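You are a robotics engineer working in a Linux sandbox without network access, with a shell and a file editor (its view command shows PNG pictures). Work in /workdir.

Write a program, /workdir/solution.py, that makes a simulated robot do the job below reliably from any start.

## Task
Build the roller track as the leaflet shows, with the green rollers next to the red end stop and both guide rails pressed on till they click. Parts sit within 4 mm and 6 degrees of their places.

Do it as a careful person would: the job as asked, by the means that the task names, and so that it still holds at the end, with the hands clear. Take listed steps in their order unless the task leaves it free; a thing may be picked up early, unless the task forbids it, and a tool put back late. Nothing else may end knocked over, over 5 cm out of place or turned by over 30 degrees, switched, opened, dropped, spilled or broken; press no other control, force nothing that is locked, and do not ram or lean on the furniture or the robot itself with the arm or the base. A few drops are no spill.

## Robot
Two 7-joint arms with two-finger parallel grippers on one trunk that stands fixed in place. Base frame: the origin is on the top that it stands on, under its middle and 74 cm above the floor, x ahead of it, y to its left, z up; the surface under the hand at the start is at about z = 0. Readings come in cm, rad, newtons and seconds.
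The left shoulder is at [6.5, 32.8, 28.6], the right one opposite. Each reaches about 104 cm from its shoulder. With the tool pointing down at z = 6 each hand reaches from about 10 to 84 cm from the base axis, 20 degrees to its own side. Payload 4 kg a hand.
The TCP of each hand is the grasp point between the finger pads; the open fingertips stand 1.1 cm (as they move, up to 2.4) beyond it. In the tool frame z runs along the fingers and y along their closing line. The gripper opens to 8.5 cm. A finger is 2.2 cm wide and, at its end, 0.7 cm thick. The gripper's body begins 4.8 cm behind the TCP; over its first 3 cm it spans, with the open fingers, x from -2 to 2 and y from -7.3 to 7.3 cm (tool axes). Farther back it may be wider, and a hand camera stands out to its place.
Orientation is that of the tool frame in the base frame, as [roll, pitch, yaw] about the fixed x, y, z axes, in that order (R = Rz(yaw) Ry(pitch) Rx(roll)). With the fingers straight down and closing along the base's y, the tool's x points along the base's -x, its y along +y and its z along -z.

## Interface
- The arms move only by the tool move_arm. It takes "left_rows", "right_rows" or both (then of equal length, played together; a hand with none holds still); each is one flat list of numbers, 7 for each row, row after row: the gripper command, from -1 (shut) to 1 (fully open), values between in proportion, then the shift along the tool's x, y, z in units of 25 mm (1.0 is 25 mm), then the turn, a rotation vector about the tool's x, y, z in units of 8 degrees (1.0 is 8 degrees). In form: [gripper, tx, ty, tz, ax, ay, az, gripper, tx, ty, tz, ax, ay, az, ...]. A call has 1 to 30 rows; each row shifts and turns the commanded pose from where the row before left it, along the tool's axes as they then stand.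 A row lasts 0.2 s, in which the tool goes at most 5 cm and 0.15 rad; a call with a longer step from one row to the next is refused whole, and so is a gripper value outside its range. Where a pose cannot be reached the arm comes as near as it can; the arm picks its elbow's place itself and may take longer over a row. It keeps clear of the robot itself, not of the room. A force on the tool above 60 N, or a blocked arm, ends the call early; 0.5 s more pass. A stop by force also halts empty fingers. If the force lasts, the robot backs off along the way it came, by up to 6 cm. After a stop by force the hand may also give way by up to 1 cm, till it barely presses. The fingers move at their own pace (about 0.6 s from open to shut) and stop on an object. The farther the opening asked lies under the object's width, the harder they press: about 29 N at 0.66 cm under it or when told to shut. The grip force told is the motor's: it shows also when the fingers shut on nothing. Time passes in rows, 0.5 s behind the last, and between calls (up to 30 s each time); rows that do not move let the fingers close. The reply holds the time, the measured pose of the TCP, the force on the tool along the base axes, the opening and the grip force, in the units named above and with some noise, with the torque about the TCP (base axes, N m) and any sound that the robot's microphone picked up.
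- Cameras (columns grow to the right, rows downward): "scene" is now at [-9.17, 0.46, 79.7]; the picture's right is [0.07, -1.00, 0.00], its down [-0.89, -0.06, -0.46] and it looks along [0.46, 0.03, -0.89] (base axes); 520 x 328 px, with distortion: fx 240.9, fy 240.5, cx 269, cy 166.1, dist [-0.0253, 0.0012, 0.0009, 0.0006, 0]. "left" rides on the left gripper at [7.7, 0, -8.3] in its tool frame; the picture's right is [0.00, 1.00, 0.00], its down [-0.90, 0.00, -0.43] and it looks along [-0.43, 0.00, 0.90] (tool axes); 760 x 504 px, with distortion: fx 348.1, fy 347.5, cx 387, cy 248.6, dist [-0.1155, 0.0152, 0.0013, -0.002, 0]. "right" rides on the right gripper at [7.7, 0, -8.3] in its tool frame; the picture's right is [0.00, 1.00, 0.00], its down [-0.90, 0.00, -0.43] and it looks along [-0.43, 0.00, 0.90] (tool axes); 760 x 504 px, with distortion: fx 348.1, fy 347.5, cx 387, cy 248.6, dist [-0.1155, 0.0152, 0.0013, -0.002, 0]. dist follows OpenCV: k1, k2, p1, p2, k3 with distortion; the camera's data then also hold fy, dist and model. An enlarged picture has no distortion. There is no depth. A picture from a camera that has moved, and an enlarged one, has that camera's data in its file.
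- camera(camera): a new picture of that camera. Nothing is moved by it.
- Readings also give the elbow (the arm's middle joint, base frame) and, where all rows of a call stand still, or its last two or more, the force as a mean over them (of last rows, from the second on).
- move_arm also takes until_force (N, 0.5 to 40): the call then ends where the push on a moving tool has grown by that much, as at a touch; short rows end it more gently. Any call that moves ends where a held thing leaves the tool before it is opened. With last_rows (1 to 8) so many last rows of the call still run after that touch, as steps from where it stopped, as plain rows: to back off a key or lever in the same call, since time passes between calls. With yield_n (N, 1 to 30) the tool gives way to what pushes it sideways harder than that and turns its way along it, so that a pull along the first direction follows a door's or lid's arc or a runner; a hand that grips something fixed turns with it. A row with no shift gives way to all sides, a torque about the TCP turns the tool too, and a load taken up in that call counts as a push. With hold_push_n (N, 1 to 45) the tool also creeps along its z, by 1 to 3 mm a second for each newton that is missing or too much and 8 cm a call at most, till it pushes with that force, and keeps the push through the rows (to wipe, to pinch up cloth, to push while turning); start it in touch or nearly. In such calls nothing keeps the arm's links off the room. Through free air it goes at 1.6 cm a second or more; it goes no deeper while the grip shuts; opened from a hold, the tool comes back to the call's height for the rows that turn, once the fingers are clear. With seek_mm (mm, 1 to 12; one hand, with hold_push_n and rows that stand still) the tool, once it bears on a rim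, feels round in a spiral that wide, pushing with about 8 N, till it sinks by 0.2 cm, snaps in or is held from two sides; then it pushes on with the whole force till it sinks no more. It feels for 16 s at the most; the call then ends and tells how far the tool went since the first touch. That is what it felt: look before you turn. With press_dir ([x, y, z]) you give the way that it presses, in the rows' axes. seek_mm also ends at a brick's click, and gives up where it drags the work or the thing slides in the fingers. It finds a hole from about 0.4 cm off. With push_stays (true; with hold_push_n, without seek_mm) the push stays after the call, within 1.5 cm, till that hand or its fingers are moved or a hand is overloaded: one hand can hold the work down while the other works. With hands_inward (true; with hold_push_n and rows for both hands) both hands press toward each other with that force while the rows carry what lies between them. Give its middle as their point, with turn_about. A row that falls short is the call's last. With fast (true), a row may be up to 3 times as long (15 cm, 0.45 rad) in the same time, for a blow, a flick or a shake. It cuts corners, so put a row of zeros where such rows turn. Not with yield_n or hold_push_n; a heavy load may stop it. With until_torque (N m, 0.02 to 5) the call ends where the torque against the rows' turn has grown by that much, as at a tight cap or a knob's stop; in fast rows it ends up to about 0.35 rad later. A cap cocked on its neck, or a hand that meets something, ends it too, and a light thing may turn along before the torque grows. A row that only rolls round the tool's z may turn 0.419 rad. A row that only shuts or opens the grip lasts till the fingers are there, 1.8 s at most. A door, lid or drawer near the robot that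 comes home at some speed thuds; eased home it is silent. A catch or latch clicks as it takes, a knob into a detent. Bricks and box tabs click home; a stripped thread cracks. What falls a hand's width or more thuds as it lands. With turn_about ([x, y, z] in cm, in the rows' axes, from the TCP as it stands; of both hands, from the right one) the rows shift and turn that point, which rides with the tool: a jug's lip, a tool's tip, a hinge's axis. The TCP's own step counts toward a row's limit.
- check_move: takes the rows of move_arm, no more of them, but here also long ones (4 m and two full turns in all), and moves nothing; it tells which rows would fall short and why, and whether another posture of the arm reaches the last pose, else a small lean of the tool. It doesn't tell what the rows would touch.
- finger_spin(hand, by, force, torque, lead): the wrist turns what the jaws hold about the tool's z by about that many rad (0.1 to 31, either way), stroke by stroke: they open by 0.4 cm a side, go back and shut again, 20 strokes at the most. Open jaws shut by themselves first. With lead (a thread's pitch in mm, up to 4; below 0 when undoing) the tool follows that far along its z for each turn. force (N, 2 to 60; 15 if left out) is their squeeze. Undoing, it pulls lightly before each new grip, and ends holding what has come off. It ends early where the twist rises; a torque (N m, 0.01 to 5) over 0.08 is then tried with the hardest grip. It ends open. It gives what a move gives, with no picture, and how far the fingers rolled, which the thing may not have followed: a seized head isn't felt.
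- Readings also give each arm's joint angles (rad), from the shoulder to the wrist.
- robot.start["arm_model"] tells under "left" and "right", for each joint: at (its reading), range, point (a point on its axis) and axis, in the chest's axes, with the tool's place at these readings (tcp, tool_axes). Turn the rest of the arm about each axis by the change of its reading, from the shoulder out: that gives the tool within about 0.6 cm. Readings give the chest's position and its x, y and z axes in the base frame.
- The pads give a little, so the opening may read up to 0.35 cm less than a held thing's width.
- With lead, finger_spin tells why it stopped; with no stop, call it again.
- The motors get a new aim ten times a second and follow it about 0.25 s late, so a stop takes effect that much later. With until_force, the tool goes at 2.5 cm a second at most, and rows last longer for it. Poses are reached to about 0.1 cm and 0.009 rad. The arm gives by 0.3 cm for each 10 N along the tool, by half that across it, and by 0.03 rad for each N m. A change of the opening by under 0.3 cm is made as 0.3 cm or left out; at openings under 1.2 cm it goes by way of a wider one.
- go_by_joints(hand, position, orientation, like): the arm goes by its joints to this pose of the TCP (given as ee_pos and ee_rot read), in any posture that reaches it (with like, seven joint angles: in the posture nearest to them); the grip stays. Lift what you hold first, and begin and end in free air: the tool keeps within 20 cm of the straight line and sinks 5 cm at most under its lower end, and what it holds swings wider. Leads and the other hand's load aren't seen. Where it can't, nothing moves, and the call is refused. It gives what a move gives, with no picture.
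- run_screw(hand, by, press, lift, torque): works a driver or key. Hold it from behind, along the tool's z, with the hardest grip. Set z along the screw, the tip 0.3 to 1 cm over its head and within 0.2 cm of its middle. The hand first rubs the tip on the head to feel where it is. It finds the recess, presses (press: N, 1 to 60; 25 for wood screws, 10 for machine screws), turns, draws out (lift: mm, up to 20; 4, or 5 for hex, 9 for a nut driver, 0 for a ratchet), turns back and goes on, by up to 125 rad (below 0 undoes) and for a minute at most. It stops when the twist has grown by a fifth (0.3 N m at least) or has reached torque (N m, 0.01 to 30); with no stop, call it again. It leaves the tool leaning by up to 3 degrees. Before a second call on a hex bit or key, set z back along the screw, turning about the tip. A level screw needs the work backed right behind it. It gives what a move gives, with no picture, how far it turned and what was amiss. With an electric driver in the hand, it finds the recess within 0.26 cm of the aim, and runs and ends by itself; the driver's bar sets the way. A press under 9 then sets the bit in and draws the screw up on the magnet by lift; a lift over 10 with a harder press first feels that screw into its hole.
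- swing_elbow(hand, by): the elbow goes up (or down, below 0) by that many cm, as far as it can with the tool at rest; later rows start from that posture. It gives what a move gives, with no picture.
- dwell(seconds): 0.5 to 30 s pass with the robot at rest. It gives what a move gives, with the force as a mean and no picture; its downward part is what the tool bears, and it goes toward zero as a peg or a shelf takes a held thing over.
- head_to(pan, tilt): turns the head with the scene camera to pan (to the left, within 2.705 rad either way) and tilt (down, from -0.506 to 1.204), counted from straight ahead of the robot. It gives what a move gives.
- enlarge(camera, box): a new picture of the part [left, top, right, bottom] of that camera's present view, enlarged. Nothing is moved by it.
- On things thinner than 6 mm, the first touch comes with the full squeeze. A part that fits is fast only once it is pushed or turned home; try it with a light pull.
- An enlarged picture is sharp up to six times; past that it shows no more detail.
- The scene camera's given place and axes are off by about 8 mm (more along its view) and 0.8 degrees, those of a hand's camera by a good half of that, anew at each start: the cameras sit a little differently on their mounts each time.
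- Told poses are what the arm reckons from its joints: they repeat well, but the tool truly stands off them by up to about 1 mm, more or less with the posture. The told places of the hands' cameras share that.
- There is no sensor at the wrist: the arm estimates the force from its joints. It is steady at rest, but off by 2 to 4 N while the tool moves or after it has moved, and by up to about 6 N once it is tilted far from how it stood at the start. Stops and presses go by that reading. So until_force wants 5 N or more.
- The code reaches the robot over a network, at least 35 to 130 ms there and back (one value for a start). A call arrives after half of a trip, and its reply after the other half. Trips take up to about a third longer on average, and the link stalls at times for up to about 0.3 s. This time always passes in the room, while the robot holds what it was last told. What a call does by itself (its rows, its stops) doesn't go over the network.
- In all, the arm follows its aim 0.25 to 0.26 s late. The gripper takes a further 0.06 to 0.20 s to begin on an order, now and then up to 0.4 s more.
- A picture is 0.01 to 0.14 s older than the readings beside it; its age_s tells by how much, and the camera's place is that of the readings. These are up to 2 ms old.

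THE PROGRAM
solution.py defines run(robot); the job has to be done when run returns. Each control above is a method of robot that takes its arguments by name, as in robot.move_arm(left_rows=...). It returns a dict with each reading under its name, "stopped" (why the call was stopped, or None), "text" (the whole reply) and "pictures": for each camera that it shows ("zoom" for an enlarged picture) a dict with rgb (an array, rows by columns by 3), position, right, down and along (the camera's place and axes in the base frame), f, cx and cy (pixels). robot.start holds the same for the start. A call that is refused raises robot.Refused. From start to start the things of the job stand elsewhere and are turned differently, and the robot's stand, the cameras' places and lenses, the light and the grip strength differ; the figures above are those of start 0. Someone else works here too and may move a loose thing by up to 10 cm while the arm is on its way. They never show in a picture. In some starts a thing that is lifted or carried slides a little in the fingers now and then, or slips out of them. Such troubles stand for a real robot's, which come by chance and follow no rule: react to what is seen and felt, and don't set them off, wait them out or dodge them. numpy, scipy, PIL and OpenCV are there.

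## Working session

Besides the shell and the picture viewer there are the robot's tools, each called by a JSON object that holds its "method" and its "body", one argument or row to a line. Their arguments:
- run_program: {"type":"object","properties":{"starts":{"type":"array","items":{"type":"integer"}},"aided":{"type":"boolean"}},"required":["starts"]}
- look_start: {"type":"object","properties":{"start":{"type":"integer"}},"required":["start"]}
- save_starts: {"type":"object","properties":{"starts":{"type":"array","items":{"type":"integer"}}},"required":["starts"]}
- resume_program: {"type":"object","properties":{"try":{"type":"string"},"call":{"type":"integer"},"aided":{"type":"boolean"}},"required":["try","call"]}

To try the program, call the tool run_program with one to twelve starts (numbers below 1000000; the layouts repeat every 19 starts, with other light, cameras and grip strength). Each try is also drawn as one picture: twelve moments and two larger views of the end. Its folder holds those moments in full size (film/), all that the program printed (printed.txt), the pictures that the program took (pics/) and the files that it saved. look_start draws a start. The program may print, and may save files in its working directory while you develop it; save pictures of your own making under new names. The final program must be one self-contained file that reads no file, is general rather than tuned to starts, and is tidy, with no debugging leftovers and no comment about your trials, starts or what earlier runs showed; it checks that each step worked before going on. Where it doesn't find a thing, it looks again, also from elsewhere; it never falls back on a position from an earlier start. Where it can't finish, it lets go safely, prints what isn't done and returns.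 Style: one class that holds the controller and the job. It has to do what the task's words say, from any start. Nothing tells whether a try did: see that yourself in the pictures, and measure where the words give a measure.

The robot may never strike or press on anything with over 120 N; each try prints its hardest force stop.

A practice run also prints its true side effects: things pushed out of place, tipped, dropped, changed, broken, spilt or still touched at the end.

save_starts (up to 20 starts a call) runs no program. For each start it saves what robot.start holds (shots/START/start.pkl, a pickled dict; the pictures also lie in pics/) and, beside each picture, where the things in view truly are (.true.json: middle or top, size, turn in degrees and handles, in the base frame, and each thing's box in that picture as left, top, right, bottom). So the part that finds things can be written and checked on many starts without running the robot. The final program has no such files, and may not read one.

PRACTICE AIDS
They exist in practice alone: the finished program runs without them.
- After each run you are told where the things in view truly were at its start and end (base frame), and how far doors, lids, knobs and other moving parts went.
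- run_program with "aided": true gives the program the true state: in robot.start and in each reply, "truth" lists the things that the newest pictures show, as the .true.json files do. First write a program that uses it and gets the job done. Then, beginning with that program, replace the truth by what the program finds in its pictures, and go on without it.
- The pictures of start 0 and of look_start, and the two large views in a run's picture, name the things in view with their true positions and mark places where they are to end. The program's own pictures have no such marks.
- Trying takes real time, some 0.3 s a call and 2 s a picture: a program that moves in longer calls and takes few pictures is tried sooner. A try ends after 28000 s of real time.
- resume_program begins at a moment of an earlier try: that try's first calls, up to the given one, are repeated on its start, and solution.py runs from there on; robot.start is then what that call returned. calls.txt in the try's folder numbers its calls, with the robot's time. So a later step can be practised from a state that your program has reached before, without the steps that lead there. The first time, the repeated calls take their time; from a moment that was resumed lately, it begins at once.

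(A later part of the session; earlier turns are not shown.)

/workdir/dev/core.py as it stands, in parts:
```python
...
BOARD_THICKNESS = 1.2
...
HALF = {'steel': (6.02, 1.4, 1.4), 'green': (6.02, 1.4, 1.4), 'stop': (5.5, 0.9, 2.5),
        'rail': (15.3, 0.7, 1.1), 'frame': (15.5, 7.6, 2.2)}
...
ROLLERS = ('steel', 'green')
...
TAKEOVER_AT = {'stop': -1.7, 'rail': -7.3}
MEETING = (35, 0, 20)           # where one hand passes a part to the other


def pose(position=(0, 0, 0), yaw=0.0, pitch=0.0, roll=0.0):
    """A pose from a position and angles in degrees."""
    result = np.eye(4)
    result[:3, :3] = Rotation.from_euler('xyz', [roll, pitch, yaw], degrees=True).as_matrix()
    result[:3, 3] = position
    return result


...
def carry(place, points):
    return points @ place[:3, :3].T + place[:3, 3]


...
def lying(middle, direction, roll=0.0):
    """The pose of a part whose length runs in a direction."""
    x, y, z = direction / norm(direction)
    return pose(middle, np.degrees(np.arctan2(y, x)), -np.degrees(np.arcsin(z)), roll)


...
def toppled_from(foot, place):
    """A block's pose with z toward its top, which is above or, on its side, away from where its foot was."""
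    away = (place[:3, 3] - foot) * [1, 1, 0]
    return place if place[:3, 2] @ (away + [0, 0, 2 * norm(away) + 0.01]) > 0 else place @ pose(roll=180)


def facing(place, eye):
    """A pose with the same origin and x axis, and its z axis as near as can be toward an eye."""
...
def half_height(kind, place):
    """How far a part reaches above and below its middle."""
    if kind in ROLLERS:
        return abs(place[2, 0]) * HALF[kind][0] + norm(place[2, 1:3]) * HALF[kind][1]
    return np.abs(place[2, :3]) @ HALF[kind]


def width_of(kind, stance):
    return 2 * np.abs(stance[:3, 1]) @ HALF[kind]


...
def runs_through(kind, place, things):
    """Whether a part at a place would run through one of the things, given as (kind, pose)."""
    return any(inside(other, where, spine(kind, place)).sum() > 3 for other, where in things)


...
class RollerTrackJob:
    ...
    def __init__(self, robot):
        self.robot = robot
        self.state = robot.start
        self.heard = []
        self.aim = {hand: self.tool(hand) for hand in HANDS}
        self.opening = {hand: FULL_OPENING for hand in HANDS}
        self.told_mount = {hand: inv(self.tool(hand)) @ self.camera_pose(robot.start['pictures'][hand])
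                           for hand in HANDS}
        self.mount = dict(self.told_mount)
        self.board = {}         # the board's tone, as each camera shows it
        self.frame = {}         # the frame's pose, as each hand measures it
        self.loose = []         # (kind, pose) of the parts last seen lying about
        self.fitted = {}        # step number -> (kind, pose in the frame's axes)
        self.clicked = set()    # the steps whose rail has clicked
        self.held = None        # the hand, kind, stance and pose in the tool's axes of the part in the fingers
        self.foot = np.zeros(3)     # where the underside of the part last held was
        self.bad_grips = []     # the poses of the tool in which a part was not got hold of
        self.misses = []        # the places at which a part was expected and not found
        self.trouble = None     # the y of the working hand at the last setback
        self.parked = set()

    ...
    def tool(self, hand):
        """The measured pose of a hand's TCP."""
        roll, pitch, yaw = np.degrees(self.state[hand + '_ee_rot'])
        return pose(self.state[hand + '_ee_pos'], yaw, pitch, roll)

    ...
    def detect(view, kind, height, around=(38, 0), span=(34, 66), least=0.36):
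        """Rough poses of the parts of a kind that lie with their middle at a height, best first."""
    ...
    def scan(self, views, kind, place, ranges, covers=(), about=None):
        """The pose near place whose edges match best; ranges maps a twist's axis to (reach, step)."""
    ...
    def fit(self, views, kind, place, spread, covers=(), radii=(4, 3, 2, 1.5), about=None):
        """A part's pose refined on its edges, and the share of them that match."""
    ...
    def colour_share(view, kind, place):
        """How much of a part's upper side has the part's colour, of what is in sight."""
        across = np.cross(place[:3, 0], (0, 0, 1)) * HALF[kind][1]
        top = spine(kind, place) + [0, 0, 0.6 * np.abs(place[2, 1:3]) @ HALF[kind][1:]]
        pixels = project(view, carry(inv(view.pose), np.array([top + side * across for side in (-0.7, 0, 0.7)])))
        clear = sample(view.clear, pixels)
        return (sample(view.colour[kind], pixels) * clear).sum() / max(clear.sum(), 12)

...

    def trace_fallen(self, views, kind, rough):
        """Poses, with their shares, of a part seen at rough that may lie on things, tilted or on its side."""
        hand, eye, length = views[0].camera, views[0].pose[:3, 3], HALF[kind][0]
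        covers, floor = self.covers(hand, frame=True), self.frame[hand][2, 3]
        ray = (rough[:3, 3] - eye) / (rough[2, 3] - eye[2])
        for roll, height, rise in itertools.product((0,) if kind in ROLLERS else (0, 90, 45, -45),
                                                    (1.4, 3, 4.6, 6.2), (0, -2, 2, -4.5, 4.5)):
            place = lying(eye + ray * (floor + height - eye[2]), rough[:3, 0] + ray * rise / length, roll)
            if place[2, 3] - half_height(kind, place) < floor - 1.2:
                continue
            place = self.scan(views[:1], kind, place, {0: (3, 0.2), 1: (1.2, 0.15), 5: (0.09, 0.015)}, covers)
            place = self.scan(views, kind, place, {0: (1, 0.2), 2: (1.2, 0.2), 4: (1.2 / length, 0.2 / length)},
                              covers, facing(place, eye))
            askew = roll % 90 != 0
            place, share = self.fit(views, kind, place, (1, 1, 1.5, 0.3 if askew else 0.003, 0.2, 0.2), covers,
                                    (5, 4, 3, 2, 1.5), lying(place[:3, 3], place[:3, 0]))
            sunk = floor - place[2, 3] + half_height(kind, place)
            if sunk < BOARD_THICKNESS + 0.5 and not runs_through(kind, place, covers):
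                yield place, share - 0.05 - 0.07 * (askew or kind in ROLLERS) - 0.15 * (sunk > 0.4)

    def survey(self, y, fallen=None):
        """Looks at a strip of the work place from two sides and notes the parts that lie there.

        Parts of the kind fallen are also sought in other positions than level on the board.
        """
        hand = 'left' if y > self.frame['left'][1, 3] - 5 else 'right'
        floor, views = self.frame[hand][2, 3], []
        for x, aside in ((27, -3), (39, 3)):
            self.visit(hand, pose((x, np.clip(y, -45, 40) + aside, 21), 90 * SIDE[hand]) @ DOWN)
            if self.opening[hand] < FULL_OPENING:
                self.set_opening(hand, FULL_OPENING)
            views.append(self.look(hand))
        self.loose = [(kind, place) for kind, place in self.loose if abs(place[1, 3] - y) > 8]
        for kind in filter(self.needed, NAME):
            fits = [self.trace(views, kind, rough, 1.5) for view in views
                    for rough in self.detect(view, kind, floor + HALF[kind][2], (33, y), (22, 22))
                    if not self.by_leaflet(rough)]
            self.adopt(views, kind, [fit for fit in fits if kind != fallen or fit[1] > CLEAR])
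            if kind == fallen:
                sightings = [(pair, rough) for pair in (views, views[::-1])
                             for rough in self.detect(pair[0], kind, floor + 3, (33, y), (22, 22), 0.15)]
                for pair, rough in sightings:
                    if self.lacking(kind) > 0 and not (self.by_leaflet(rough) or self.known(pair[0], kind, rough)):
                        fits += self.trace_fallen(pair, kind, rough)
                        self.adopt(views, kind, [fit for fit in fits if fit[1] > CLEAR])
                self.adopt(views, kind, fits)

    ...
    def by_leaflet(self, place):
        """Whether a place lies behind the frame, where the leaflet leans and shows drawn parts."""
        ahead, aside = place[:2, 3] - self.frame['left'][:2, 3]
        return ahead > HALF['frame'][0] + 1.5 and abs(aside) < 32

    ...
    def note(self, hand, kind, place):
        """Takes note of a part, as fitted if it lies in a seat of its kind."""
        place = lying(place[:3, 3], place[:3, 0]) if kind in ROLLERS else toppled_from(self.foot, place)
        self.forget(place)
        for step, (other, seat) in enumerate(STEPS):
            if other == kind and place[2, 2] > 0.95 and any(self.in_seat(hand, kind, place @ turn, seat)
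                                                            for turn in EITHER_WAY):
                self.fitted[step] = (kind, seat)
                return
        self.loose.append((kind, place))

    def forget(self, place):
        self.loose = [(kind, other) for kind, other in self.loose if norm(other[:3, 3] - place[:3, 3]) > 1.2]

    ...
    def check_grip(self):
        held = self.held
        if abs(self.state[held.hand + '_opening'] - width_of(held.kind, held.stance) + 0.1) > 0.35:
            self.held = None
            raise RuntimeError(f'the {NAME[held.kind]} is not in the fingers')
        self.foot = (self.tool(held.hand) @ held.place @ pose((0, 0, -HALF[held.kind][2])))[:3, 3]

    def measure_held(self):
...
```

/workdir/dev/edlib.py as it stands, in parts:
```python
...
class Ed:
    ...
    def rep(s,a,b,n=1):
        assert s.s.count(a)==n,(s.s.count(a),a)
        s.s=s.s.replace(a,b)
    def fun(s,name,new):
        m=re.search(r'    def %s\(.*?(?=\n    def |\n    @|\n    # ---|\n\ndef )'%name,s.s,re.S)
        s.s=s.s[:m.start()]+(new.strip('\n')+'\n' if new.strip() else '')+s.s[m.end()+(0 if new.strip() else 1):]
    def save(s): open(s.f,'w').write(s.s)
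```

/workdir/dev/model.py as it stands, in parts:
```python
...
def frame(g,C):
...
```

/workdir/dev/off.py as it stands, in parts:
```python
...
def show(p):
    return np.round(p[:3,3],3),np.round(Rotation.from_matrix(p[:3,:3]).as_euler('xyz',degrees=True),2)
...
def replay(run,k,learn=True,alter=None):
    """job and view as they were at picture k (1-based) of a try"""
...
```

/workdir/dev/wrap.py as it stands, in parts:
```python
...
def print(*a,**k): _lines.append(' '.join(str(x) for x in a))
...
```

```bash
cd /workdir; cat dev/t55.py; echo ------; cat dev/off.py; echo ------; cat dev/drop4.py; echo -----; cat dev/wrap.py; cat dev/edlib.py; cat dev/mk.sh; cat dev/ev.sh
```

```text
from off import *
out=[]
for run,ks,(x,y,z) in (('042_start107',(76,77,78),(30.2,35.3,2.6)),('042_start103',(72,73,74,75),(29.9,29.9,2.6))):
    for k in ks:
        J,v=replay(run,k)
        p=pose((x,y,z),90,0,78)
        q,sh=J.fit([v],'stop',p,(0.3,0.3,0.1,0.01,0.01,0.02))
        print(run,k,show(q),round(sh,2),round(J.colour_share(v,'stop',q),2))
        c=project(v,carry(inv(v.pose),p[:3,3])).astype(int)
        x0=int(np.clip(c[0]-120,0,520)); y0=int(np.clip(c[1]-120,0,264))
        draw(J,v,[('stop',q)],'o.png',scale=2,crop=(x0,y0,x0+240,y0+240)); out.append(cv2.imread('o.png'))
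out.append(out[0]*0)
cv2.imwrite('o.png',np.vstack([np.hstack(out[:4]),np.hstack(out[4:])]))
------
from core import *
import pickle,json,time
class Rb: pass
def job(start):
    r=Rb(); r.start=pickle.load(open(f'/workdir/shots/{start}/start.pkl','rb')); return RollerTrackJob(r)
def load(J,path,hand):
    pic=pickle.load(open(path,'rb'))
    if 'st' in pic: J.state=pic['st']
    return J.make_view(pic,hand)
def draw(J,view,items,out,scale=2,crop=None,mask=True):
    im=cv2.resize(np.clip(view.image,0,255).astype(np.uint8),None,fx=scale,fy=scale,interpolation=cv2.INTER_CUBIC)
    if mask:
        cs,_=cv2.findContours((view.clear>0).astype(np.uint8),cv2.RETR_LIST,cv2.CHAIN_APPROX_SIMPLE)
        cv2.drawContours(im,[(c*scale).astype(np.int32) for c in cs],-1,(0,255,255),1)
    for it in items:
        kind,place=it[:2]; covers=it[2] if len(it)>2 else ()
        local=inv(view.pose)@place
        pts,n=J.visible_edges(view,kind,local,covers)
        px=(project(view,carry(local,pts[:,:3]))+0.5)*scale-0.5
        for p in px: cv2.circle(im,(int(round(p[0]*8)),int(round(p[1]*8))),10,(255,0,255),-1,cv2.LINE_AA,3)
    if crop: im=im[crop[1]*scale:crop[3]*scale,crop[0]*scale:crop[2]*scale]
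    cv2.imwrite(out,im[...,::-1])
def show(p):
    return np.round(p[:3,3],3),np.round(Rotation.from_matrix(p[:3,:3]).as_euler('xyz',degrees=True),2)
import glob,os
from types import SimpleNamespace
from PIL import Image
_B={}
def replay(run,k,learn=True,alter=None):
    """job and view as they were at picture k (1-based) of a try"""
    run=glob.glob(f'/workdir/runs/{run}*')[0]
    L=pickle.load(open(run+'/log.pkl','rb'))[k-1]
    files=[f for f in sorted(glob.glob(run+'/pics/*.json')) if not os.path.basename(f).startswith('000') and 'true' not in f]
    f=files[k-1]; pic=json.load(open(f)); pic['rgb']=np.array(Image.open(f[:-5]+'.png').convert('RGB'))
    J=job(0)
    if learn:
        log=pickle.load(open(run+'/log.pkl','rb'))
        k0=[i for i,x in enumerate(log,1) if x['camera']==L['camera']][0]
        key=(run,k0,id(alter))
        if key not in _B: _B[key]=replay(os.path.basename(run),k0,False,alter)[0].board
        J.board=dict(_B[key])
    if alter: pic['rgb']=alter(pic['rgb'])
    J.state=L['state']; J.mount=L['mount']; J.told_mount=L['told']; J.frame=L['frame']; J.fitted=L['fitted']; J.loose=L['loose']
    J.held=SimpleNamespace(**L['held']) if L['held'] else None
    return J,J.make_view(pic,L['camera'])
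------

N_DROPS=2; CPU_LIMIT=1100
class _Drop(_Dev):
    """drops the end stop at its place, and lays parts against the frame's wall"""
    count={}
    def attempt(self, action, *a, tries=8): return super().attempt(action,*a,tries=tries+3)
    def survey(self,*a,**k):
        if _tm.process_time()>CPU_LIMIT: raise LookupError('CPU')
        return super().survey(*a,**k)
    def against_wall(self,rng):
        held=self.held; hand,kind=held.hand,held.kind; frame=self.frame[hand]
        side=-1 if hand=='right' else 1
        y=side*(7.6+HALF[kind][1]+2*HALF[kind][2]+(0.5 if kind=='stop' else 1.3))
        spot=frame@pose((0,y,HALF[kind][2]))
        if spot[:3,0]@(self.tool(hand)@held.place)[:3,0]<-0.5: spot=spot@ABOUT_FACE
        self.carry_over(spot); self.lower(hand,15); self.let_go()
        self.set_opening(hand,0.0)
        self.visit(hand,frame@pose((0,y+side*2.4,2*HALF[kind][2]-0.4+fingertip(0)))@DOWN)
        self.move(hand,pose((0,-side*(4.5 if kind=='stop' else 2.6),0))@self.aim[hand],step=0.5,until_force=15)
        self.lift(hand,TRANSIT); self.foot=spot[:3,3]
        print('  DROP',kind,'wall'); raise RuntimeError('forced '+kind)
    def insert(self, seat):
        held=self.held; hand,kind=held.hand,held.kind
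        n=self.count[kind]=self.count.get(kind,0)+1
        rng=np.random.default_rng(n+10*int(abs(self.robot.start['pictures']['scene']['position'][0])*1000))
        if (kind,n) in (('rail',1),('stop',N_DROPS+1)): self.against_wall(rng)
        if kind!='stop' or n>N_DROPS: return super().insert(seat)
        spot=pose((26.5,self.frame[hand][1,3]+20,10.4),-90)
        if n>1:
            if strain(hand,spot@inv(held.place))>strain(hand,spot@ABOUT_FACE@inv(held.place)): spot=spot@ABOUT_FACE
            self.carry_over(spot); self.check_grip()
        self.move(hand,self.aim[hand]@held.place@pose(roll=rng.choice((-1,1))*rng.uniform(5,11),pitch=rng.uniform(-8,8))@inv(held.place))
        self.held=None; self.set_opening(hand,4.5)
        print('  DROP',kind,_show(self.tool(hand)@DOWN),'foot',self.foot.round(1))
        raise RuntimeError('forced '+kind)
    def nudge(self,*a):
        print('  NUDGE'); super().nudge(*a)
    def look(self,camera):
        self.seen_truth[:]=[k for k in self.seen_truth if 'stop' not in k[0]]+[k for k in self.seen_truth if 'stop' in k[0]][-1:]
        return super().look(camera)
_CLS=_Drop
-----


# ---- practice logging ----
import pickle as _pk, time as _tm, traceback as _tb
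import builtins as _bi
_lines=[]
def print(*a,**k): _lines.append(' '.join(str(x) for x in a))
def _show(p):
    return '(%.2f %.2f %.2f | %.1f %.1f %.1f)' % (*p[:3,3], *Rotation.from_matrix(p[:3,:3]).as_euler('xyz',degrees=True))
class _Dev(RollerTrackJob):
    n=0; pics=0; log=[]
    def call(self, control, **a):
        super().call(control, **a); self.n+=1
        st=self.state; h=a.get('hand') or ('left' if 'left_rows' in a else 'right')
        extra=[l[:200] for l in st['text'].split('\n') if not l.startswith(('time','left_','right_','chest','head pan','left joints','right joints','truth','hardest','stops so far'))]
        extra=[('TOUCH' if 'changed by as much' in l else l) for l in extra]
        if extra or control!='move_arm' or 'until_force' in a or VERBOSE:
            print(f'  [{self.n}] t={st["time"]} {control} {h} {_show(self.tool(h)@DOWN)} F{st[h+"_contact_force"]} o={st[h+"_opening"]} g={st[h+"_grip_force"]} j={np.degrees(st[h+"_joint angles"]).astype(int).tolist()}',*extra)
        self.maxelb=max(getattr(self,'maxelb',0),st['left_elbow'][1] if self.n>3 else 0)
    seen_truth=[]
    def truth(self,reply):
        for t in reply.get('truth') or []:
            if not any(w in t['name'] for w in ('roller','stop','rail','frame')): continue
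            key=(t['name'],tuple(t.get('centre',t.get('top',()))),t.get('yaw') or 0,t.get('tilt') or 0,tuple(t.get('foot_top_z',())))
            if not any(k[0]==key[0] and norm(np.subtract(k[1],key[1]))<0.25 and abs(wrap(k[2]-key[2],180))<2 and (abs(k[3]-key[3])<2 or 'roller' in k[0]) for k in self.seen_truth):
                self.seen_truth.append(key); print('      TRUTH',*key)
    def look(self, camera):
        reply=self.robot.camera(camera=camera); self.truth(reply)
        v=self.make_view(reply['pictures'][camera],camera); self.n+=1; self.pics+=1
        self.log.append(dict(truth=reply.get('truth'),n=self.n,camera=camera,state={k:x for k,x in self.state.items() if k!='pictures'},mount=dict(self.mount),told=self.told_mount,frame=dict(self.frame),fitted=dict(self.fitted),held=None if self.held is None else dict(vars(self.held)),loose=list(self.loose)))
        print(f'  [{self.n}] PIC {self.pics} {camera}', _show(v.tool@DOWN) if camera in HANDS else '')
        return v
    def convincing(self, views, kind, place, share):
        r=super().convincing(views, kind, place, share)
        if share>0.4 or not self.quiet: print(f'      {kind} {_show(place)} share {share:.2f} col {max(self.colour_share(v,kind,place) for v in views):.2f} {"ok" if r else "NO"}')
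        return r
    quiet=False
    shares=[]
    def fit(self,*a,**k):
        r=super().fit(*a,**k); self.shares=self.shares[-5:]+[round(float(r[1]),2)]; return r
    def survey(self,*a,**k):
        self.quiet=True; print('  SURVEY',a,k)
        try: return super().survey(*a,**k)
        finally: self.quiet=False; print('    loose',[(k,_show(p)) for k,p in self.loose])
    def calibrate(self,hand,rough):
        super().calibrate(hand,rough); print('CAL',hand,_show(inv(self.told_mount[hand])@self.mount[hand]),_show(self.frame[hand]))
    def measure_held(self,*a,**k):
        r=super().measure_held(*a,**k); print('      inhand',_show(inv(self.held.place)@DOWN),'at',_show(self.tool(self.held.hand)@self.held.place),'sh',self.shares[-3:],'frame',_show(self.frame[self.held.hand])); return r
    def misfit(self,*a):
        r=super().misfit(*a); print('      misfit %.2f %.2f'%r); return r
    def do_step(self,step):
        print('STEP',step,STEPS[step][0],'t',self.state['time']); return super().do_step(step)
    def take(self,w):
        print('  take',w.hand,w.kind,_show(w.place),'grip',_show(w.grip@DOWN),'open',w.opening,'cost',round(w.cost,1),'' if w.stance is UPRIGHT else 'SIDE','ASIDE' if w.seat is None else ''); return super().take(w)
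VERBOSE=False
_CLS=_Dev
def run(robot):
    j=_CLS(robot); t0=_tm.process_time()
    try: j.run()
    except Exception: print('CRASH',_tb.format_exc()[-450:])
    _pk.dump(j.log,open('log.pkl','wb'))
    print('calls',j.n,'pics',j.pics,'t',j.state['time'],'cpu',round(_tm.process_time()-t0),'maxelb',j.maxelb)
    open('log.txt','w').write('\n'.join(_lines)+'\n')
    _bi.print('\n'.join(l[:(900 if l.startswith('CRASH') else 110)] for l in _lines if not l.startswith((' ','STEP','CAL')))[-900:])
import re
class Ed:
    def __init__(s,f='/workdir/dev/core.py'): s.f=f; s.s=open(f).read()
    def rep(s,a,b,n=1):
        assert s.s.count(a)==n,(s.s.count(a),a)
        s.s=s.s.replace(a,b)
    def fun(s,name,new):
        m=re.search(r'    def %s\(.*?(?=\n    def |\n    @|\n    # ---|\n\ndef )'%name,s.s,re.S)
        s.s=s.s[:m.start()]+(new.strip('\n')+'\n' if new.strip() else '')+s.s[m.end()+(0 if new.strip() else 1):]
    def save(s): open(s.f,'w').write(s.s)
cd /workdir; cat dev/core.py dev/wrap.py > solution.py; python3 -m py_compile solution.py && echo built
# ev.sh run pattern before after [maxmatches] [width]
grep -v "loose \[\|go_by_joints\|misfit" /workdir/runs/$1/log.txt | sed -e 's/ j=\[[^]]*\]//' -e 's/ frame (.*//' -e 's/the commanded pose is.*//' -e 's/ t=[0-9.]*//' -e 's/  */ /g' | grep -m${5:-1} -B$3 -A$4 -- "$2" | cut -c1-${6:-135}
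```

```bash
cd /workdir/dev; cp core.py core_v9.py; cat > t56.py <<'EOF'
from off import *
import time
for run,ks,(x,y,z) in (('042_start107',(76,77),(30.2,35.3,2.6)),('042_start103',(72,73),(29.9,29.9,2.6))):
    J,v1=replay(run,ks[0]); J,v2=replay(run,ks[1])
    views=[v1,v2]; floor=J.frame[v1.camera][2,3]
    for pair in (views,views[::-1]):
        for rough in J.detect(pair[0],'stop',floor+3,(33,y),(22,22),0.15):
            t=time.time()
            if J.by_leaflet(rough): print('leaflet',show(rough)); continue
            fits=sorted(J.trace_fallen(pair,'stop',rough),key=lambda f:-f[1])
            print(run,'rough',show(rough),'col',round(J.colour_share(pair[0],'stop',rough),2),'t',round(time.time()-t,1))
            for p,s in fits[:3]: print('     ',show(p),round(s,2))
EOF
OMP_NUM_THREADS=1 python3 t56.py
```

```text
042_start107 rough (array([31.4  , 34.9  ,  4.214]), array([ 0.,  0., 90.])) col 0.88 t 18.4
      (array([30.159, 35.267,  2.381]), array([90.46,  0.79, 88.01])) 0.63
      (array([30.154, 35.347,  2.285]), array([89.99, -0.54, 88.25])) 0.61
      (array([30.156, 35.343,  2.297]), array([90.42, -0.58, 88.27])) 0.6
042_start107 rough (array([29.   , 34.9  ,  4.214]), array([ 0.,  0., 90.])) col 0.91 t 17.6
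      (array([30.155, 35.346,  2.328]), array([90.32, -0.99, 88.33])) 0.67
      (array([30.156, 35.331,  2.304]), array([90.3 , -0.3 , 88.27])) 0.62
      (array([30.142, 35.333,  2.453]), array([89.95, -1.9 , 88.49])) 0.61
042_start107 rough (array([26.6  , 31.   ,  4.214]), array([0., 0., 0.])) col 0.42 t 19.8
      (array([26.46 , 30.808,  5.304]), array([ -0.95, -11.95,  -1.81])) 0.17
      (array([26.832, 32.343,  4.086]), array([88.83, 10.65, -1.69])) 0.14
      (array([27.184, 32.079,  4.146]), array([86.9 , 21.23,  2.14])) 0.12
042_start107 rough (array([14.9  , 47.2  ,  4.214]), array([ 0.,  0., 95.])) col 0.0 t 10.7
      (array([14.682, 41.616,  5.415]), array([ 89.5 , -35.04,  88.5 ])) 0.1
      (array([13.773, 42.574,  3.074]), array([ 87.57, -11.36,  91.65])) 0.1
      (array([16.548, 40.813,  8.494]), array([ 2.000e-02, -3.000e+00,  8.864e+01])) 0.09
042_start107 rough (array([43.4  , 44.8  ,  4.214]), array([ 0.,  0., 30.])) col 0.0 t 11.9
      (array([45.043, 41.684,  9.015]), array([88.24, -9.54, 27.49])) 0.1
      (array([41.461, 41.58 ,  5.989]), array([ 1.54, 28.86, 40.26])) 0.08
      (array([41.878, 41.476,  6.9  ]), array([ 3.46, 38.93, 51.15])) 0.07
042_start107 rough (array([40.4  , 46.9  ,  4.214]), array([ 0.,  0., 80.])) col 0.0 t 8.9
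      (array([39.972, 41.761,  7.606]), array([ 92.38, -23.09,  89.82])) 0.05
      (array([39.965, 41.757,  7.369]), array([ 90.31, -20.44,  90.41])) 0.05
      (array([39.215, 40.746,  7.04 ]), array([ 57.07, -70.23, 169.66])) 0.03
042_start107 rough (array([26.6  , 38.8  ,  4.214]), array([0., 0., 0.])) col 0.3 t 18.1
      (array([24.051, 39.775,  6.528]), array([  3.94, -39.55, -37.46])) 0.18
      (array([29.298, 37.37 ,  7.073]), array([42.57, 36.24, 31.6 ])) 0.1
      (array([23.266, 38.047,  6.534]), array([ 2.21, 26.67, 17.05])) 0.09
042_start107 rough (array([41.3  , 17.2  ,  4.214]), array([  0.,   0., 175.])) col 0.0 t 7.0
      (array([36.741, 18.741,  7.243]), array([  90.16,    8.14, -179.11])) 0.56
      (array([39.42 , 18.822,  7.863]), array([ 89.6 , -10.34, 178.75])) 0.56
      (array([39.851, 18.884,  8.575]), array([-49.71,  -4.66, 179.59])) 0.56
042_start107 rough (array([31.7  , 35.2  ,  4.214]), array([ 0.,  0., 90.])) col 0.95 t 18.2
      (array([30.154, 35.346,  2.285]), array([89.99, -0.53, 88.26])) 0.6
      (array([30.364, 35.321,  2.753]), array([89.21, -7.13, 85.27])) 0.38
      (array([30.372, 35.384,  2.757]), array([90.32, -7.74, 85.04])) 0.37
042_start107 rough (array([29.3  , 34.9  ,  4.214]), array([ 0.,  0., 90.])) col 0.68 t 19.6
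      (array([30.125, 35.325,  2.59 ]), array([88.84, -3.42, 88.68])) 0.58
      (array([30.133, 35.332,  2.537]), array([90.03, -2.97, 88.65])) 0.57
      (array([30.071, 35.267,  2.94 ]), array([89.87, -1.05, 88.39])) 0.56
042_start107 rough (array([23.6  , 51.4  ,  4.214]), array([  0.,   0., 145.])) col 0.0 t 13.3
      (array([28.91 , 45.72 ,  6.806]), array([ 90.08,  41.88, 129.98])) 0.07
      (array([23.627, 49.922,  8.612]), array([  2.25, -15.69, 156.05])) 0.05
      (array([23.169, 47.812,  9.138]), array([ -1.14, -13.65, 156.89])) 0.05
042_start107 rough (array([34.1  , 38.8  ,  4.214]), array([0., 0., 0.])) col 0.45 t 20.7
      (array([33.244, 38.124,  3.465]), array([ 86.9 , -13.08,  -2.04])) 0.11
      (array([33.245, 38.124,  3.465]), array([ 86.91, -13.07,  -2.03])) 0.11
      (array([33.245, 38.12 ,  3.413]), array([ 90.09, -12.99,  -2.07])) 0.1
042_start107 rough (array([34.1  , 31.3  ,  4.214]), array([0., 0., 0.])) col 0.45 t 17.6
      (array([33.077, 32.195,  3.131]), array([ 90.1 , -10.47,  -1.62])) 0.28
      (array([32.761, 32.254,  4.866]), array([ 89.08, -28.72,  -0.39])) 0.26
      (array([32.352, 32.239,  5.812]), array([ 90.13, -39.09,  -0.96])) 0.22
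042_start107 rough (array([26.9  , 53.2  ,  4.214]), array([ 0.,  0., 95.])) col 0.0 t 12.9
      (array([27.85 , 49.835,  7.83 ]), array([  1.77,  21.92, 101.04])) 0.01
      (array([27.39 , 50.422,  7.568]), array([  4.32, -32.04,  69.6 ])) -0.01
      (array([27.932, 50.821,  7.408]), array([-1.91, 17.48, 94.19])) -0.03
042_start107 rough (array([25.1  , 23.2  ,  4.214]), array([0., 0., 5.])) col 0.0 t 11.4
      (array([23.442, 23.513,  6.182]), array([  0.44, -16.67,  10.22])) 0.17
      (array([24.024, 23.115,  6.852]), array([-43.22, -42.76,  11.53])) 0.15
      (array([24.899, 23.844,  6.493]), array([ 0.02, -5.55,  9.14])) 0.15
042_start107 rough (array([52.1  , 52.9  ,  4.214]), array([ 0.,  0., 80.])) col 0.0 t 10.7
      (array([51.382, 53.826,  7.908]), array([56.1 ,  0.27, 87.58])) 0.44
      (array([51.355, 53.793,  8.263]), array([89.79, 12.72, 77.53])) 0.42
      (array([51.594, 53.555,  7.238]), array([88.66, 33.73, 70.14])) 0.4
042_start103 rough (array([30.8  , 29.5  ,  4.204]), array([ 0.,  0., 90.])) col 0.95 t 17.9
      (array([29.837, 29.834,  2.94 ]), array([89.89,  0.2 , 90.15])) 0.61
      (array([29.842, 29.827,  2.896]), array([90.11,  0.64, 90.15])) 0.6
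      (array([29.879, 29.809,  2.568]), array([90.16,  2.83, 89.73])) 0.58
042_start103 rough (array([28.4  , 29.5  ,  4.204]), array([ 0.,  0., 90.])) col 0.91 t 19.5
      (array([29.834, 29.83 ,  2.953]), array([90.13,  0.53, 90.12])) 0.58
      (array([29.829, 29.833,  2.954]), array([89.93,  0.31, 90.12])) 0.56
      (array([29.859, 29.869,  2.56 ]), array([90.6 , -7.7 , 90.46])) 0.55
042_start103 rough (array([38.9  , 40.9  ,  4.204]), array([ 0.,  0., 90.])) col 0.0 t 13.3
      (array([40.781, 38.776,  2.773]), array([90.38, -3.76, 80.03])) 0.08
      (array([38.92 , 37.214,  6.379]), array([ 82.46, -63.46, 143.72])) 0.05
      (array([39.964, 36.439,  2.965]), array([89.74,  5.61, 81.19])) 0.05
042_start103 rough (array([41.9  , 38.8  ,  4.204]), array([ 0.,  0., 30.])) col 0.0 t 13.7
      (array([42.735, 35.852,  8.557]), array([ 92.67, -37.6 ,  11.07])) 0.12
      (array([40.786, 36.167,  6.526]), array([-0.14, 25.21, 38.15])) 0.09
      (array([41.27 , 36.556,  5.369]), array([89.58, 15.41, 36.16])) 0.08
042_start103 rough (array([33.2  , 25.6  ,  4.204]), array([0., 0., 0.])) col 0.4 t 21.0
      (array([32.942, 26.832,  3.571]), array([ 89.35, -15.32,  -0.35])) 0.24
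      (array([32.944, 26.832,  3.592]), array([ 89.46, -15.5 ,  -0.39])) 0.24
      (array([32.857, 26.848,  3.879]), array([ 89.24, -19.52,   0.16])) 0.24
042_start103 rough (array([14.   , 40.9  ,  4.204]), array([  0.,   0., 100.])) col 0.0 t 13.3
      (array([15.447, 33.504,  7.169]), array([ 93.18,  33.55, 110.96])) 0.14
      (array([14.932, 35.964,  5.583]), array([ 95.59, -38.6 ,  84.38])) 0.13
      (array([15.789, 35.088,  6.744]), array([120.15, -68.14,  19.4 ])) 0.12
042_start103 rough (array([33.2  , 33.1  ,  4.204]), array([  0.,   0., 170.])) col 0.27 t 22.1
      (array([32.306, 32.309,  6.724]), array([-47.14,  48.42, 140.4 ])) 0.11
      (array([32.916, 32.776,  3.487]), array([ 91.12,  14.58, 179.61])) 0.1
      (array([32.886, 32.606,  3.708]), array([  91.38,    9.27, -179.06])) 0.1
042_start103 rough (array([42.8  , 12.1  ,  4.204]), array([  0.,   0., 175.])) col 0.0 t 7.5
      (array([38.37 , 13.81 ,  5.832]), array([  90.03,    1.3 , -179.74])) 0.61
      (array([39.638, 13.818,  7.328]), array([ 89.5 , -13.15, 178.67])) 0.52
      (array([38.82 , 13.663,  6.54 ]), array([ -49.23,   -3.73, -178.85])) 0.44
042_start103 rough (array([31.7  , 29.8  ,  4.204]), array([ 0.,  0., 90.])) col 0.95 t 21.7
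      (array([29.877, 30.062,  2.002]), array([89.99, -0.26, 90.26])) 0.52
      (array([30.152, 29.954,  2.623]), array([90.29, -7.73, 86.76])) 0.36
      (array([30.757, 29.661,  3.872]), array([90.22,  8.15, 92.66])) 0.34
042_start103 rough (array([29.3  , 29.5  ,  4.204]), array([ 0.,  0., 90.])) col 0.8 t 20.2
      (array([29.85 , 29.825,  2.873]), array([88.9 ,  0.89, 90.08])) 0.6
      (array([29.902, 29.862,  2.48 ]), array([88.71, -4.83, 90.7 ])) 0.51
      (array([29.895, 29.929,  2.371]), array([89.99, -1.46, 90.46])) 0.5
042_start103 rough (array([22.7  , 44.8  ,  4.204]), array([  0.,   0., 150.])) col 0.0 t 12.5
      (array([25.101, 44.003,  6.314]), array([ 39.19,  32.01, 137.62])) 0.08
      (array([24.914, 45.584,  2.418]), array([ 89.47,  -7.17, 162.5 ])) 0.08
      (array([24.394, 44.032,  5.656]), array([ 88.87, -11.1 , 152.1 ])) 0.07
042_start103 rough (array([34.1  , 25.9  ,  4.204]), array([0., 0., 0.])) col 0.45 t 16.8
      (array([31.728, 26.969,  6.227]), array([ 89.45, -47.44,   2.11])) 0.27
      (array([32.86 , 26.849,  3.879]), array([ 8.988e+01, -1.954e+01,  3.000e-02])) 0.26
      (array([32.92 , 26.892,  3.345]), array([90.04, -5.73,  0.85])) 0.25
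042_start103 rough (array([34.1  , 33.7  ,  4.204]), array([0., 0., 0.])) col 0.42 t 21.6
      (array([32.81 , 32.565,  3.91 ]), array([ 90.66, -19.86,  -2.93])) 0.1
      (array([32.638, 32.336,  4.375]), array([ 88.84, -24.34,  -5.68])) 0.1
      (array([32.913, 32.75 ,  3.497]), array([ 90.9 , -15.03,  -0.87])) 0.1
042_start103 rough (array([50.9  , 46.9  ,  4.204]), array([ 0.,  0., 85.])) col 0.0 t 11.2
      (array([51.978, 49.327,  5.8  ]), array([87.02, 34.07, 67.25])) 0.45
      (array([52.304, 48.824,  4.804]), array([90.74,  9.64, 77.25])) 0.41
      (array([51.057, 48.865,  5.2  ]), array([ 1.95, -9.6 , 95.8 ])) 0.38
042_start103 rough (array([26.   , 46.9  ,  4.204]), array([  0.,   0., 100.])) col 0.0 t 13.7
      (array([26.995, 46.497,  8.235]), array([  1.89,  32.73, 108.84])) 0.05
      (array([26.765, 44.666,  7.751]), array([ -0.55,   7.47, 101.55])) -0.03
      (array([24.974, 46.773,  6.083]), array([-0.8 ,  5.3 , 96.18])) -0.03
042_start103 rough (array([27.2  , 18.4  ,  4.204]), array([0., 0., 5.])) col 0.0 t 11.3
      (array([24.576, 18.623,  6.141]), array([-0.54, 10.22,  3.83])) 0.18
      (array([24.742, 18.722,  6.233]), array([-0.49,  6.26,  5.63])) 0.15
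      (array([25.425, 18.951,  7.556]), array([ 0.17, -6.58,  7.41])) 0.13
```

```bash
cd /workdir/dev; cat > e50.py <<'EOF'
from edlib import *
e=Ed()
e.fun('trace_fallen','''
    def trace_fallen(self, views, kind, rough):
        """Poses, with their shares, of a part seen at rough that may lie on things, tilted or on its side."""
        hand, eye, length = views[0].camera, views[0].pose[:3, 3], HALF[kind][0]
        covers, floor = self.covers(hand, frame=True), self.frame[hand][2, 3]
        ray = (rough[:3, 3] - eye) / (rough[2, 3] - eye[2])
        fits = []

        def refine(start, askew):
            place, share = self.fit(views, kind, start, (1, 1, 1.5, 0.3 if askew else 0.003, 0.2, 0.2), covers,
                                    (5, 4, 3, 2, 1.5), lying(start[:3, 3], start[:3, 0]))
            sunk = floor - place[2, 3] + half_height(kind, place)
            if sunk < BOARD_THICKNESS + 0.5 and not runs_through(kind, place, covers):
                fits.append((place, share - 0.05 - 0.07 * (askew or kind in ROLLERS) - 0.15 * (sunk > 0.4)))

        for roll, height, rise in itertools.product((0,) if kind in ROLLERS else (0, 90, 45, -45),
                                                    (1.4, 3, 4.6, 6.2), (0, -2, 2, -4.5, 4.5)):
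            place = lying(eye + ray * (floor + height - eye[2]), rough[:3, 0] + ray * rise / length, roll)
            if place[2, 3] - half_height(kind, place) > floor - 1.2:
                place = self.scan(views[:1], kind, place, {0: (3, 0.2), 1: (1.2, 0.15), 5: (0.09, 0.015)}, covers)
                ranges = {0: (1, 0.2), 2: (1.2, 0.2), 4: (1.2 / length, 0.2 / length)}
                refine(self.scan(views, kind, place, ranges, covers, facing(place, eye)), roll % 90 != 0)
        for place, _ in () if kind in ROLLERS else sorted(fits, key=lambda fit: -fit[1])[:3]:
            ranges = {1: (0.45, 0.15), 2: (0.6, 0.15), 3: (0.4, 0.05), 4: (0.2 / length, 0.2 / length)}
            refine(self.scan(views, kind, place, ranges, covers, lying(place[:3, 3], place[:3, 0])), True)
        return fits
''')
e.rep('''                             for rough in self.detect(pair[0], kind, floor + 3, (33, y), (22, 22), 0.15)]
''','''                             for rough in self.detect(pair[0], kind, floor + 3, (33, y), (22, 22), 0.15)
                             if self.colour_share(pair[0], kind, rough) > 0.1]
''')
e.save()
EOF
python3 e50.py; sed -i 's/if J.by_leaflet(rough): print(.leaflet.,show(rough)); continue/if J.by_leaflet(rough) or J.colour_share(pair[0],"stop",rough)<0.6: continue/' t56.py; OMP_NUM_THREADS=1 python3 t56.py; cat cases.py | head -60; grep -l trace_fallen t*.py
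```

```text
042_start107 rough (array([31.4  , 34.9  ,  4.214]), array([ 0.,  0., 90.])) col 0.88 t 20.0
      (array([30.225, 35.269,  2.653]), array([78.89, -0.29, 88.29])) 0.8
      (array([30.225, 35.268,  2.654]), array([78.87, -0.27, 88.29])) 0.8
      (array([30.225, 35.269,  2.653]), array([78.87, -0.27, 88.29])) 0.79
042_start107 rough (array([29.   , 34.9  ,  4.214]), array([ 0.,  0., 90.])) col 0.91 t 18.1
      (array([30.225, 35.268,  2.654]), array([78.89, -0.26, 88.29])) 0.79
      (array([30.225, 35.269,  2.653]), array([78.9 , -0.27, 88.29])) 0.79
      (array([30.225, 35.269,  2.654]), array([78.88, -0.26, 88.29])) 0.79
042_start107 rough (array([31.7  , 35.2  ,  4.214]), array([ 0.,  0., 90.])) col 0.95 t 20.3
      (array([30.225, 35.269,  2.653]), array([78.88, -0.27, 88.28])) 0.8
      (array([30.225, 35.268,  2.653]), array([78.86, -0.28, 88.29])) 0.8
      (array([30.225, 35.268,  2.653]), array([78.88, -0.28, 88.3 ])) 0.79
042_start107 rough (array([29.3  , 34.9  ,  4.214]), array([ 0.,  0., 90.])) col 0.68 t 19.7
      (array([30.225, 35.269,  2.654]), array([78.9 , -0.27, 88.29])) 0.79
      (array([30.225, 35.268,  2.654]), array([78.89, -0.27, 88.3 ])) 0.79
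      (array([30.224, 35.269,  2.652]), array([78.9 , -0.27, 88.3 ])) 0.79
042_start103 rough (array([30.8  , 29.5  ,  4.204]), array([ 0.,  0., 90.])) col 0.95 t 20.6
      (array([30.013, 29.867,  2.535]), array([ 7.917e+01, -2.000e-02,  9.019e+01])) 0.76
      (array([30.012, 29.867,  2.533]), array([7.917e+01, 1.000e-02, 9.019e+01])) 0.75
      (array([30.013, 29.867,  2.536]), array([79.18,  0.  , 90.19])) 0.75
042_start103 rough (array([28.4  , 29.5  ,  4.204]), array([ 0.,  0., 90.])) col 0.91 t 19.4
      (array([30.013, 29.866,  2.536]), array([ 7.916e+01, -3.000e-02,  9.019e+01])) 0.77
      (array([30.013, 29.866,  2.535]), array([79.16, -0.  , 90.19])) 0.75
      (array([30.013, 29.867,  2.534]), array([ 7.916e+01, -2.000e-02,  9.019e+01])) 0.75
042_start103 rough (array([31.7  , 29.8  ,  4.204]), array([ 0.,  0., 90.])) col 0.95 t 22.2
      (array([30.013, 29.869,  2.534]), array([79.18,  0.  , 90.19])) 0.76
      (array([30.018, 29.866,  2.546]), array([79.02, -0.1 , 90.17])) 0.75
      (array([30.013, 29.862,  2.535]), array([ 7.917e+01, -4.000e-02,  9.018e+01])) 0.73
042_start103 rough (array([29.3  , 29.5  ,  4.204]), array([ 0.,  0., 90.])) col 0.8 t 21.8
      (array([30.018, 29.863,  2.546]), array([ 7.901e+01, -9.000e-02,  9.016e+01])) 0.76
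      (array([30.013, 29.868,  2.535]), array([ 7.915e+01, -3.000e-02,  9.019e+01])) 0.75
      (array([30.012, 29.868,  2.535]), array([7.919e+01, 1.000e-02, 9.019e+01])) 0.75
from off import *
import re
def cases(prefix='016'):
    out=[]
    for run in sorted(glob.glob(f'/workdir/runs/{prefix}_*')):
        L=pickle.load(open(run+'/log.pkl','rb')); lines=open(run+'/log.txt').read().split('\n')
        for i,l in enumerate(lines):
            if l.strip().startswith('DROP'):
                kind=l.split()[1]; xy=np.array(list(map(float,re.search(r'\((\S+) (\S+)',l).groups())))
                ks=[int(re.search(r'PIC (\d+)',m).group(1)) for m in lines[i:] if 'PIC' in m][:2]
                before=[t for e in L[:ks[0]-1] for t in (e['truth'] or [])]
                word={'steel':'steel','green':'green','stop':'stop','rail':'rail'}[kind]
                ts=[t for k in ks for t in L[k-1]['truth'] if word in t['name']]
                new=[t for t in ts if not any(b['name']==t['name'] and norm(np.subtract(b['centre'],t['centre']))<0.6 for b in before)]
                if not new: continue
                t=min(new,key=lambda t:norm(np.array(t['centre'][:2])-xy))
                out.append((os.path.basename(run),kind,ks,t))
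    return out
if __name__=='__main__':
    for n,(r,kind,ks,t) in enumerate(cases()): print(n,r,kind,ks,t['centre'],t['yaw'],t['tilt'],t['foot_top_z'])
t56.py
```

```bash
cd /workdir/dev; cat > e51.py <<'EOF'
from edlib import *
e=Ed()
e.rep('''        self.foot = np.zeros(3)     # where the underside of the part last held was
''','''        self.foot = {}          # per kind, a point beyond the underside of the part last held or seen fallen
''')
e.rep('''        place = lying(place[:3, 3], place[:3, 0]) if kind in ROLLERS else toppled_from(self.foot, place)
        self.forget(place)
''','''        if kind in ROLLERS:
            place = lying(place[:3, 3], place[:3, 0])
        else:
            place = toppled_from(self.foot.setdefault(kind, place[:3, 3]), place)
            if place[2, 2] < 0.7:
                self.foot[kind] = carry(place, BEYOND_FOOT)
        self.forget(place)
''')
e.rep('''        self.foot = (self.tool(held.hand) @ held.place @ pose((0, 0, -HALF[held.kind][2])))[:3, 3]
''','''        self.foot[held.kind] = carry(self.tool(held.hand) @ held.place, BEYOND_FOOT)
''')
e.rep('''MEETING = (35, 0, 20)           # where one hand passes a part to the other
''','''MEETING = (35, 0, 20)           # where one hand passes a part to the other
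BEYOND_FOOT = np.array([0, 0, -8.0])
''')
e.save()
EOF
python3 e51.py; sed -i "s/self.foot=spot\[:3,3\]/self.foot[kind]=spot[:3,3]/; s/self.foot.round(1)/self.foot[kind].round(1)/" drop4.py; cd ..; cat dev/core.py dev/wrap.py dev/drop4.py > solution.py; python3 -m py_compile solution.py && echo ok
```

```text
ok
```

{"method": "run_program", "body": {
  "starts": [107,103],
  "aided": true
}}

```text
start 107: the program ran to its end; ended at 1377 s after 643 calls; force stops 0; side effects: none; picture: runs/043_start107/film.png
truly, at the start (base frame, cm): steel roller middle [32.5, 35.0, 2.6], turned 0.0 degrees; steel roller middle [44.5, 35.0, 2.6], turned 0.0 degrees; steel roller middle [32.5, -29.5, 2.6], turned 0.0 degrees; steel roller middle [44.5, -29.5, 2.6], turned 0.0 degrees; green brake roller middle [38.5, 35.0, 2.6], turned 0.0 degrees; green brake roller middle [38.5, -29.5, 2.6], turned 0.0 degrees; end stop middle [26.5, 35.0, 3.7], turned 0.0 degrees; guide rail middle [33.5, -14.5, 2.3], turned 0.0 degrees; guide rail middle [33.5, -18.9, 2.3], turned 0.0 degrees; brown work board middle [32.5, 5.0, 0.9], turned -90.0 degrees; leaflet middle [59.9, 8.0, 13.3], turned -90.0 degrees; track frame middle [32.5, 15.0, 4.1], turned 0.0 degrees; bundle of card pads middle [60.6, 57.0, 1.4], turned -87.0 degrees
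truly, at the end (base frame, cm): steel roller middle [34.7, 14.9, 4.6], turned 0.0 degrees; steel roller middle [30.3, 14.9, 4.6], turned 0.0 degrees; steel roller middle [25.9, 15.0, 4.6], turned 0.0 degrees; steel roller middle [21.5, 15.0, 4.6], turned 0.0 degrees; green brake roller middle [39.1, 14.9, 4.6], turned 0.0 degrees; green brake roller middle [43.5, 15.0, 4.6], turned 0.0 degrees; end stop middle [34.4, 4.2, 2.1], turned 79.0 degrees; guide rail middle [33.5, -14.5, 2.3], turned 0.0 degrees; guide rail middle [33.5, -18.9, 2.3], turned 0.0 degrees; orange t-shirt middle [59.7, -34.8, 4.0], its own corners (two of the hem, then the upper outer ends) [[55.3, -35.4, 0.6], [59.8, -35.5, 0.5], [65.2, -42.5, 0.5], [58.4, -23.7, 0.5]], the middle of its top edge [64.4, -33.2, 0.6], 19% lying open; white clothes tub middle [59.9, -34.0, 3.8], turned -90.0 degrees; bundle of card pads middle [60.6, 57.0, 1.4], turned -87.0 degrees; track frame middle [32.5, 15.0, 4.1], turned 0.0 degrees; leaflet middle [59.9, 8.0, 13.3], turned -90.0 degrees
pped (right hand): the held thing left the tool; the commanded pose is
Setback: the steel roller is not in the fingers
Setback: forced stop
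Setback: the right hand was stopped: stopped in row 2 (right hand): the held thing left the tool; the commande
Setback: the end stop is not in the fingers
Setback: the end stop is not where it was
Setback: the left hand was stopped: stopped in row 2 (left hand): the held thing left the tool; the commanded 
Setback: the end stop is not in the fingers
Setback: forced stop
Setback: the right hand was stopped: stopped (right hand): the held thing left the tool; the commanded pose is
Setback: the end stop is not in the fingers
Setback: forced stop
Setback: the fingers do not get round the end stop
Giving up: it has been tried too often
Not done: end stop of step 7, guide rail of step 8, guide rail of step 9
calls 643 pics 132 t 1377.1 cpu 520 maxelb 54.61

start 103: the program ran to its end; ended at 1531 s after 785 calls; force stops 0; side effects: none; picture: runs/043_start103/film.png
truly, at the start (base frame, cm): steel roller middle [32.5, 30.0, 2.6], turned 0.0 degrees; steel roller middle [44.5, 30.0, 2.6], turned 0.0 degrees; steel roller middle [32.5, -34.5, 2.6], turned 0.0 degrees; steel roller middle [44.5, -34.5, 2.6], turned 0.0 degrees; green brake roller middle [38.5, 30.0, 2.6], turned 0.0 degrees; green brake roller middle [38.5, -34.5, 2.6], turned 0.0 degrees; end stop middle [26.5, 30.0, 3.7], turned 0.0 degrees; guide rail middle [33.5, -19.5, 2.3], turned 0.0 degrees; guide rail middle [33.5, -23.9, 2.3], turned 0.0 degrees; leaflet middle [59.9, 3.0, 13.3], turned -90.0 degrees; brown work board middle [32.5, 0.0, 0.9], turned -90.0 degrees; track frame middle [32.5, 10.0, 4.1], turned 0.0 degrees; bundle of card pads middle [60.6, 52.0, 1.4], turned -87.0 degrees; orange t-shirt middle [59.7, -39.8, 4.0], its own corners (two of the hem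, then the upper outer ends) [[55.3, -40.4, 0.6], [59.8, -40.5, 0.5], [65.2, -47.5, 0.5], [58.4, -28.7, 0.5]], the middle of its top edge [64.4, -38.2, 0.6], 19% lying open; white clothes tub middle [59.9, -39.0, 3.8], turned -90.0 degrees
truly, at the end (base frame, cm): steel roller middle [30.2, 9.9, 4.6], turned 0.0 degrees; steel roller middle [25.9, 10.0, 4.6], turned 0.0 degrees; steel roller middle [34.7, 9.9, 4.6], turned 0.0 degrees; steel roller middle [21.5, 10.0, 4.6], turned 0.0 degrees; green brake roller middle [43.5, 10.0, 4.6], turned 0.0 degrees; green brake roller middle [39.0, 10.0, 4.6], turned 0.0 degrees; end stop middle [46.8, 9.9, 6.7], turned 0.0 degrees; guide rail middle [32.5, 3.1, 6.7], turned -180.0 degrees; guide rail middle [32.5, 16.9, 6.7], turned 0.0 degrees; orange t-shirt middle [59.7, -39.8, 4.0], its own corners (two of the hem, then the upper outer ends) [[55.3, -40.4, 0.6], [59.8, -40.5, 0.5], [65.2, -47.5, 0.5], [58.4, -28.7, 0.5]], the middle of its top edge [64.4, -38.2, 0.6], 19% lying open; white clothes tub middle [59.9, -39.0, 3.8], turned -90.0 degrees; bundle of card pads middle [60.6, 52.0, 1.4], turned -87.0 degrees; track frame middle [32.5, 10.0, 4.1], turned 0.0 degrees
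Setback: forced stop
Setback: forced stop
Setback: forced stop
Setback: the fingers do not get round the end stop
Setback: the fingers do not get round the end stop
Setback: forced rail
Setback: the fingers do not get round the guide rail
Setback: the guide rail did not click and has been turned over
The roller track is built.
calls 785 pics 147 t 1531.0 cpu 339 maxelb 40.22
```

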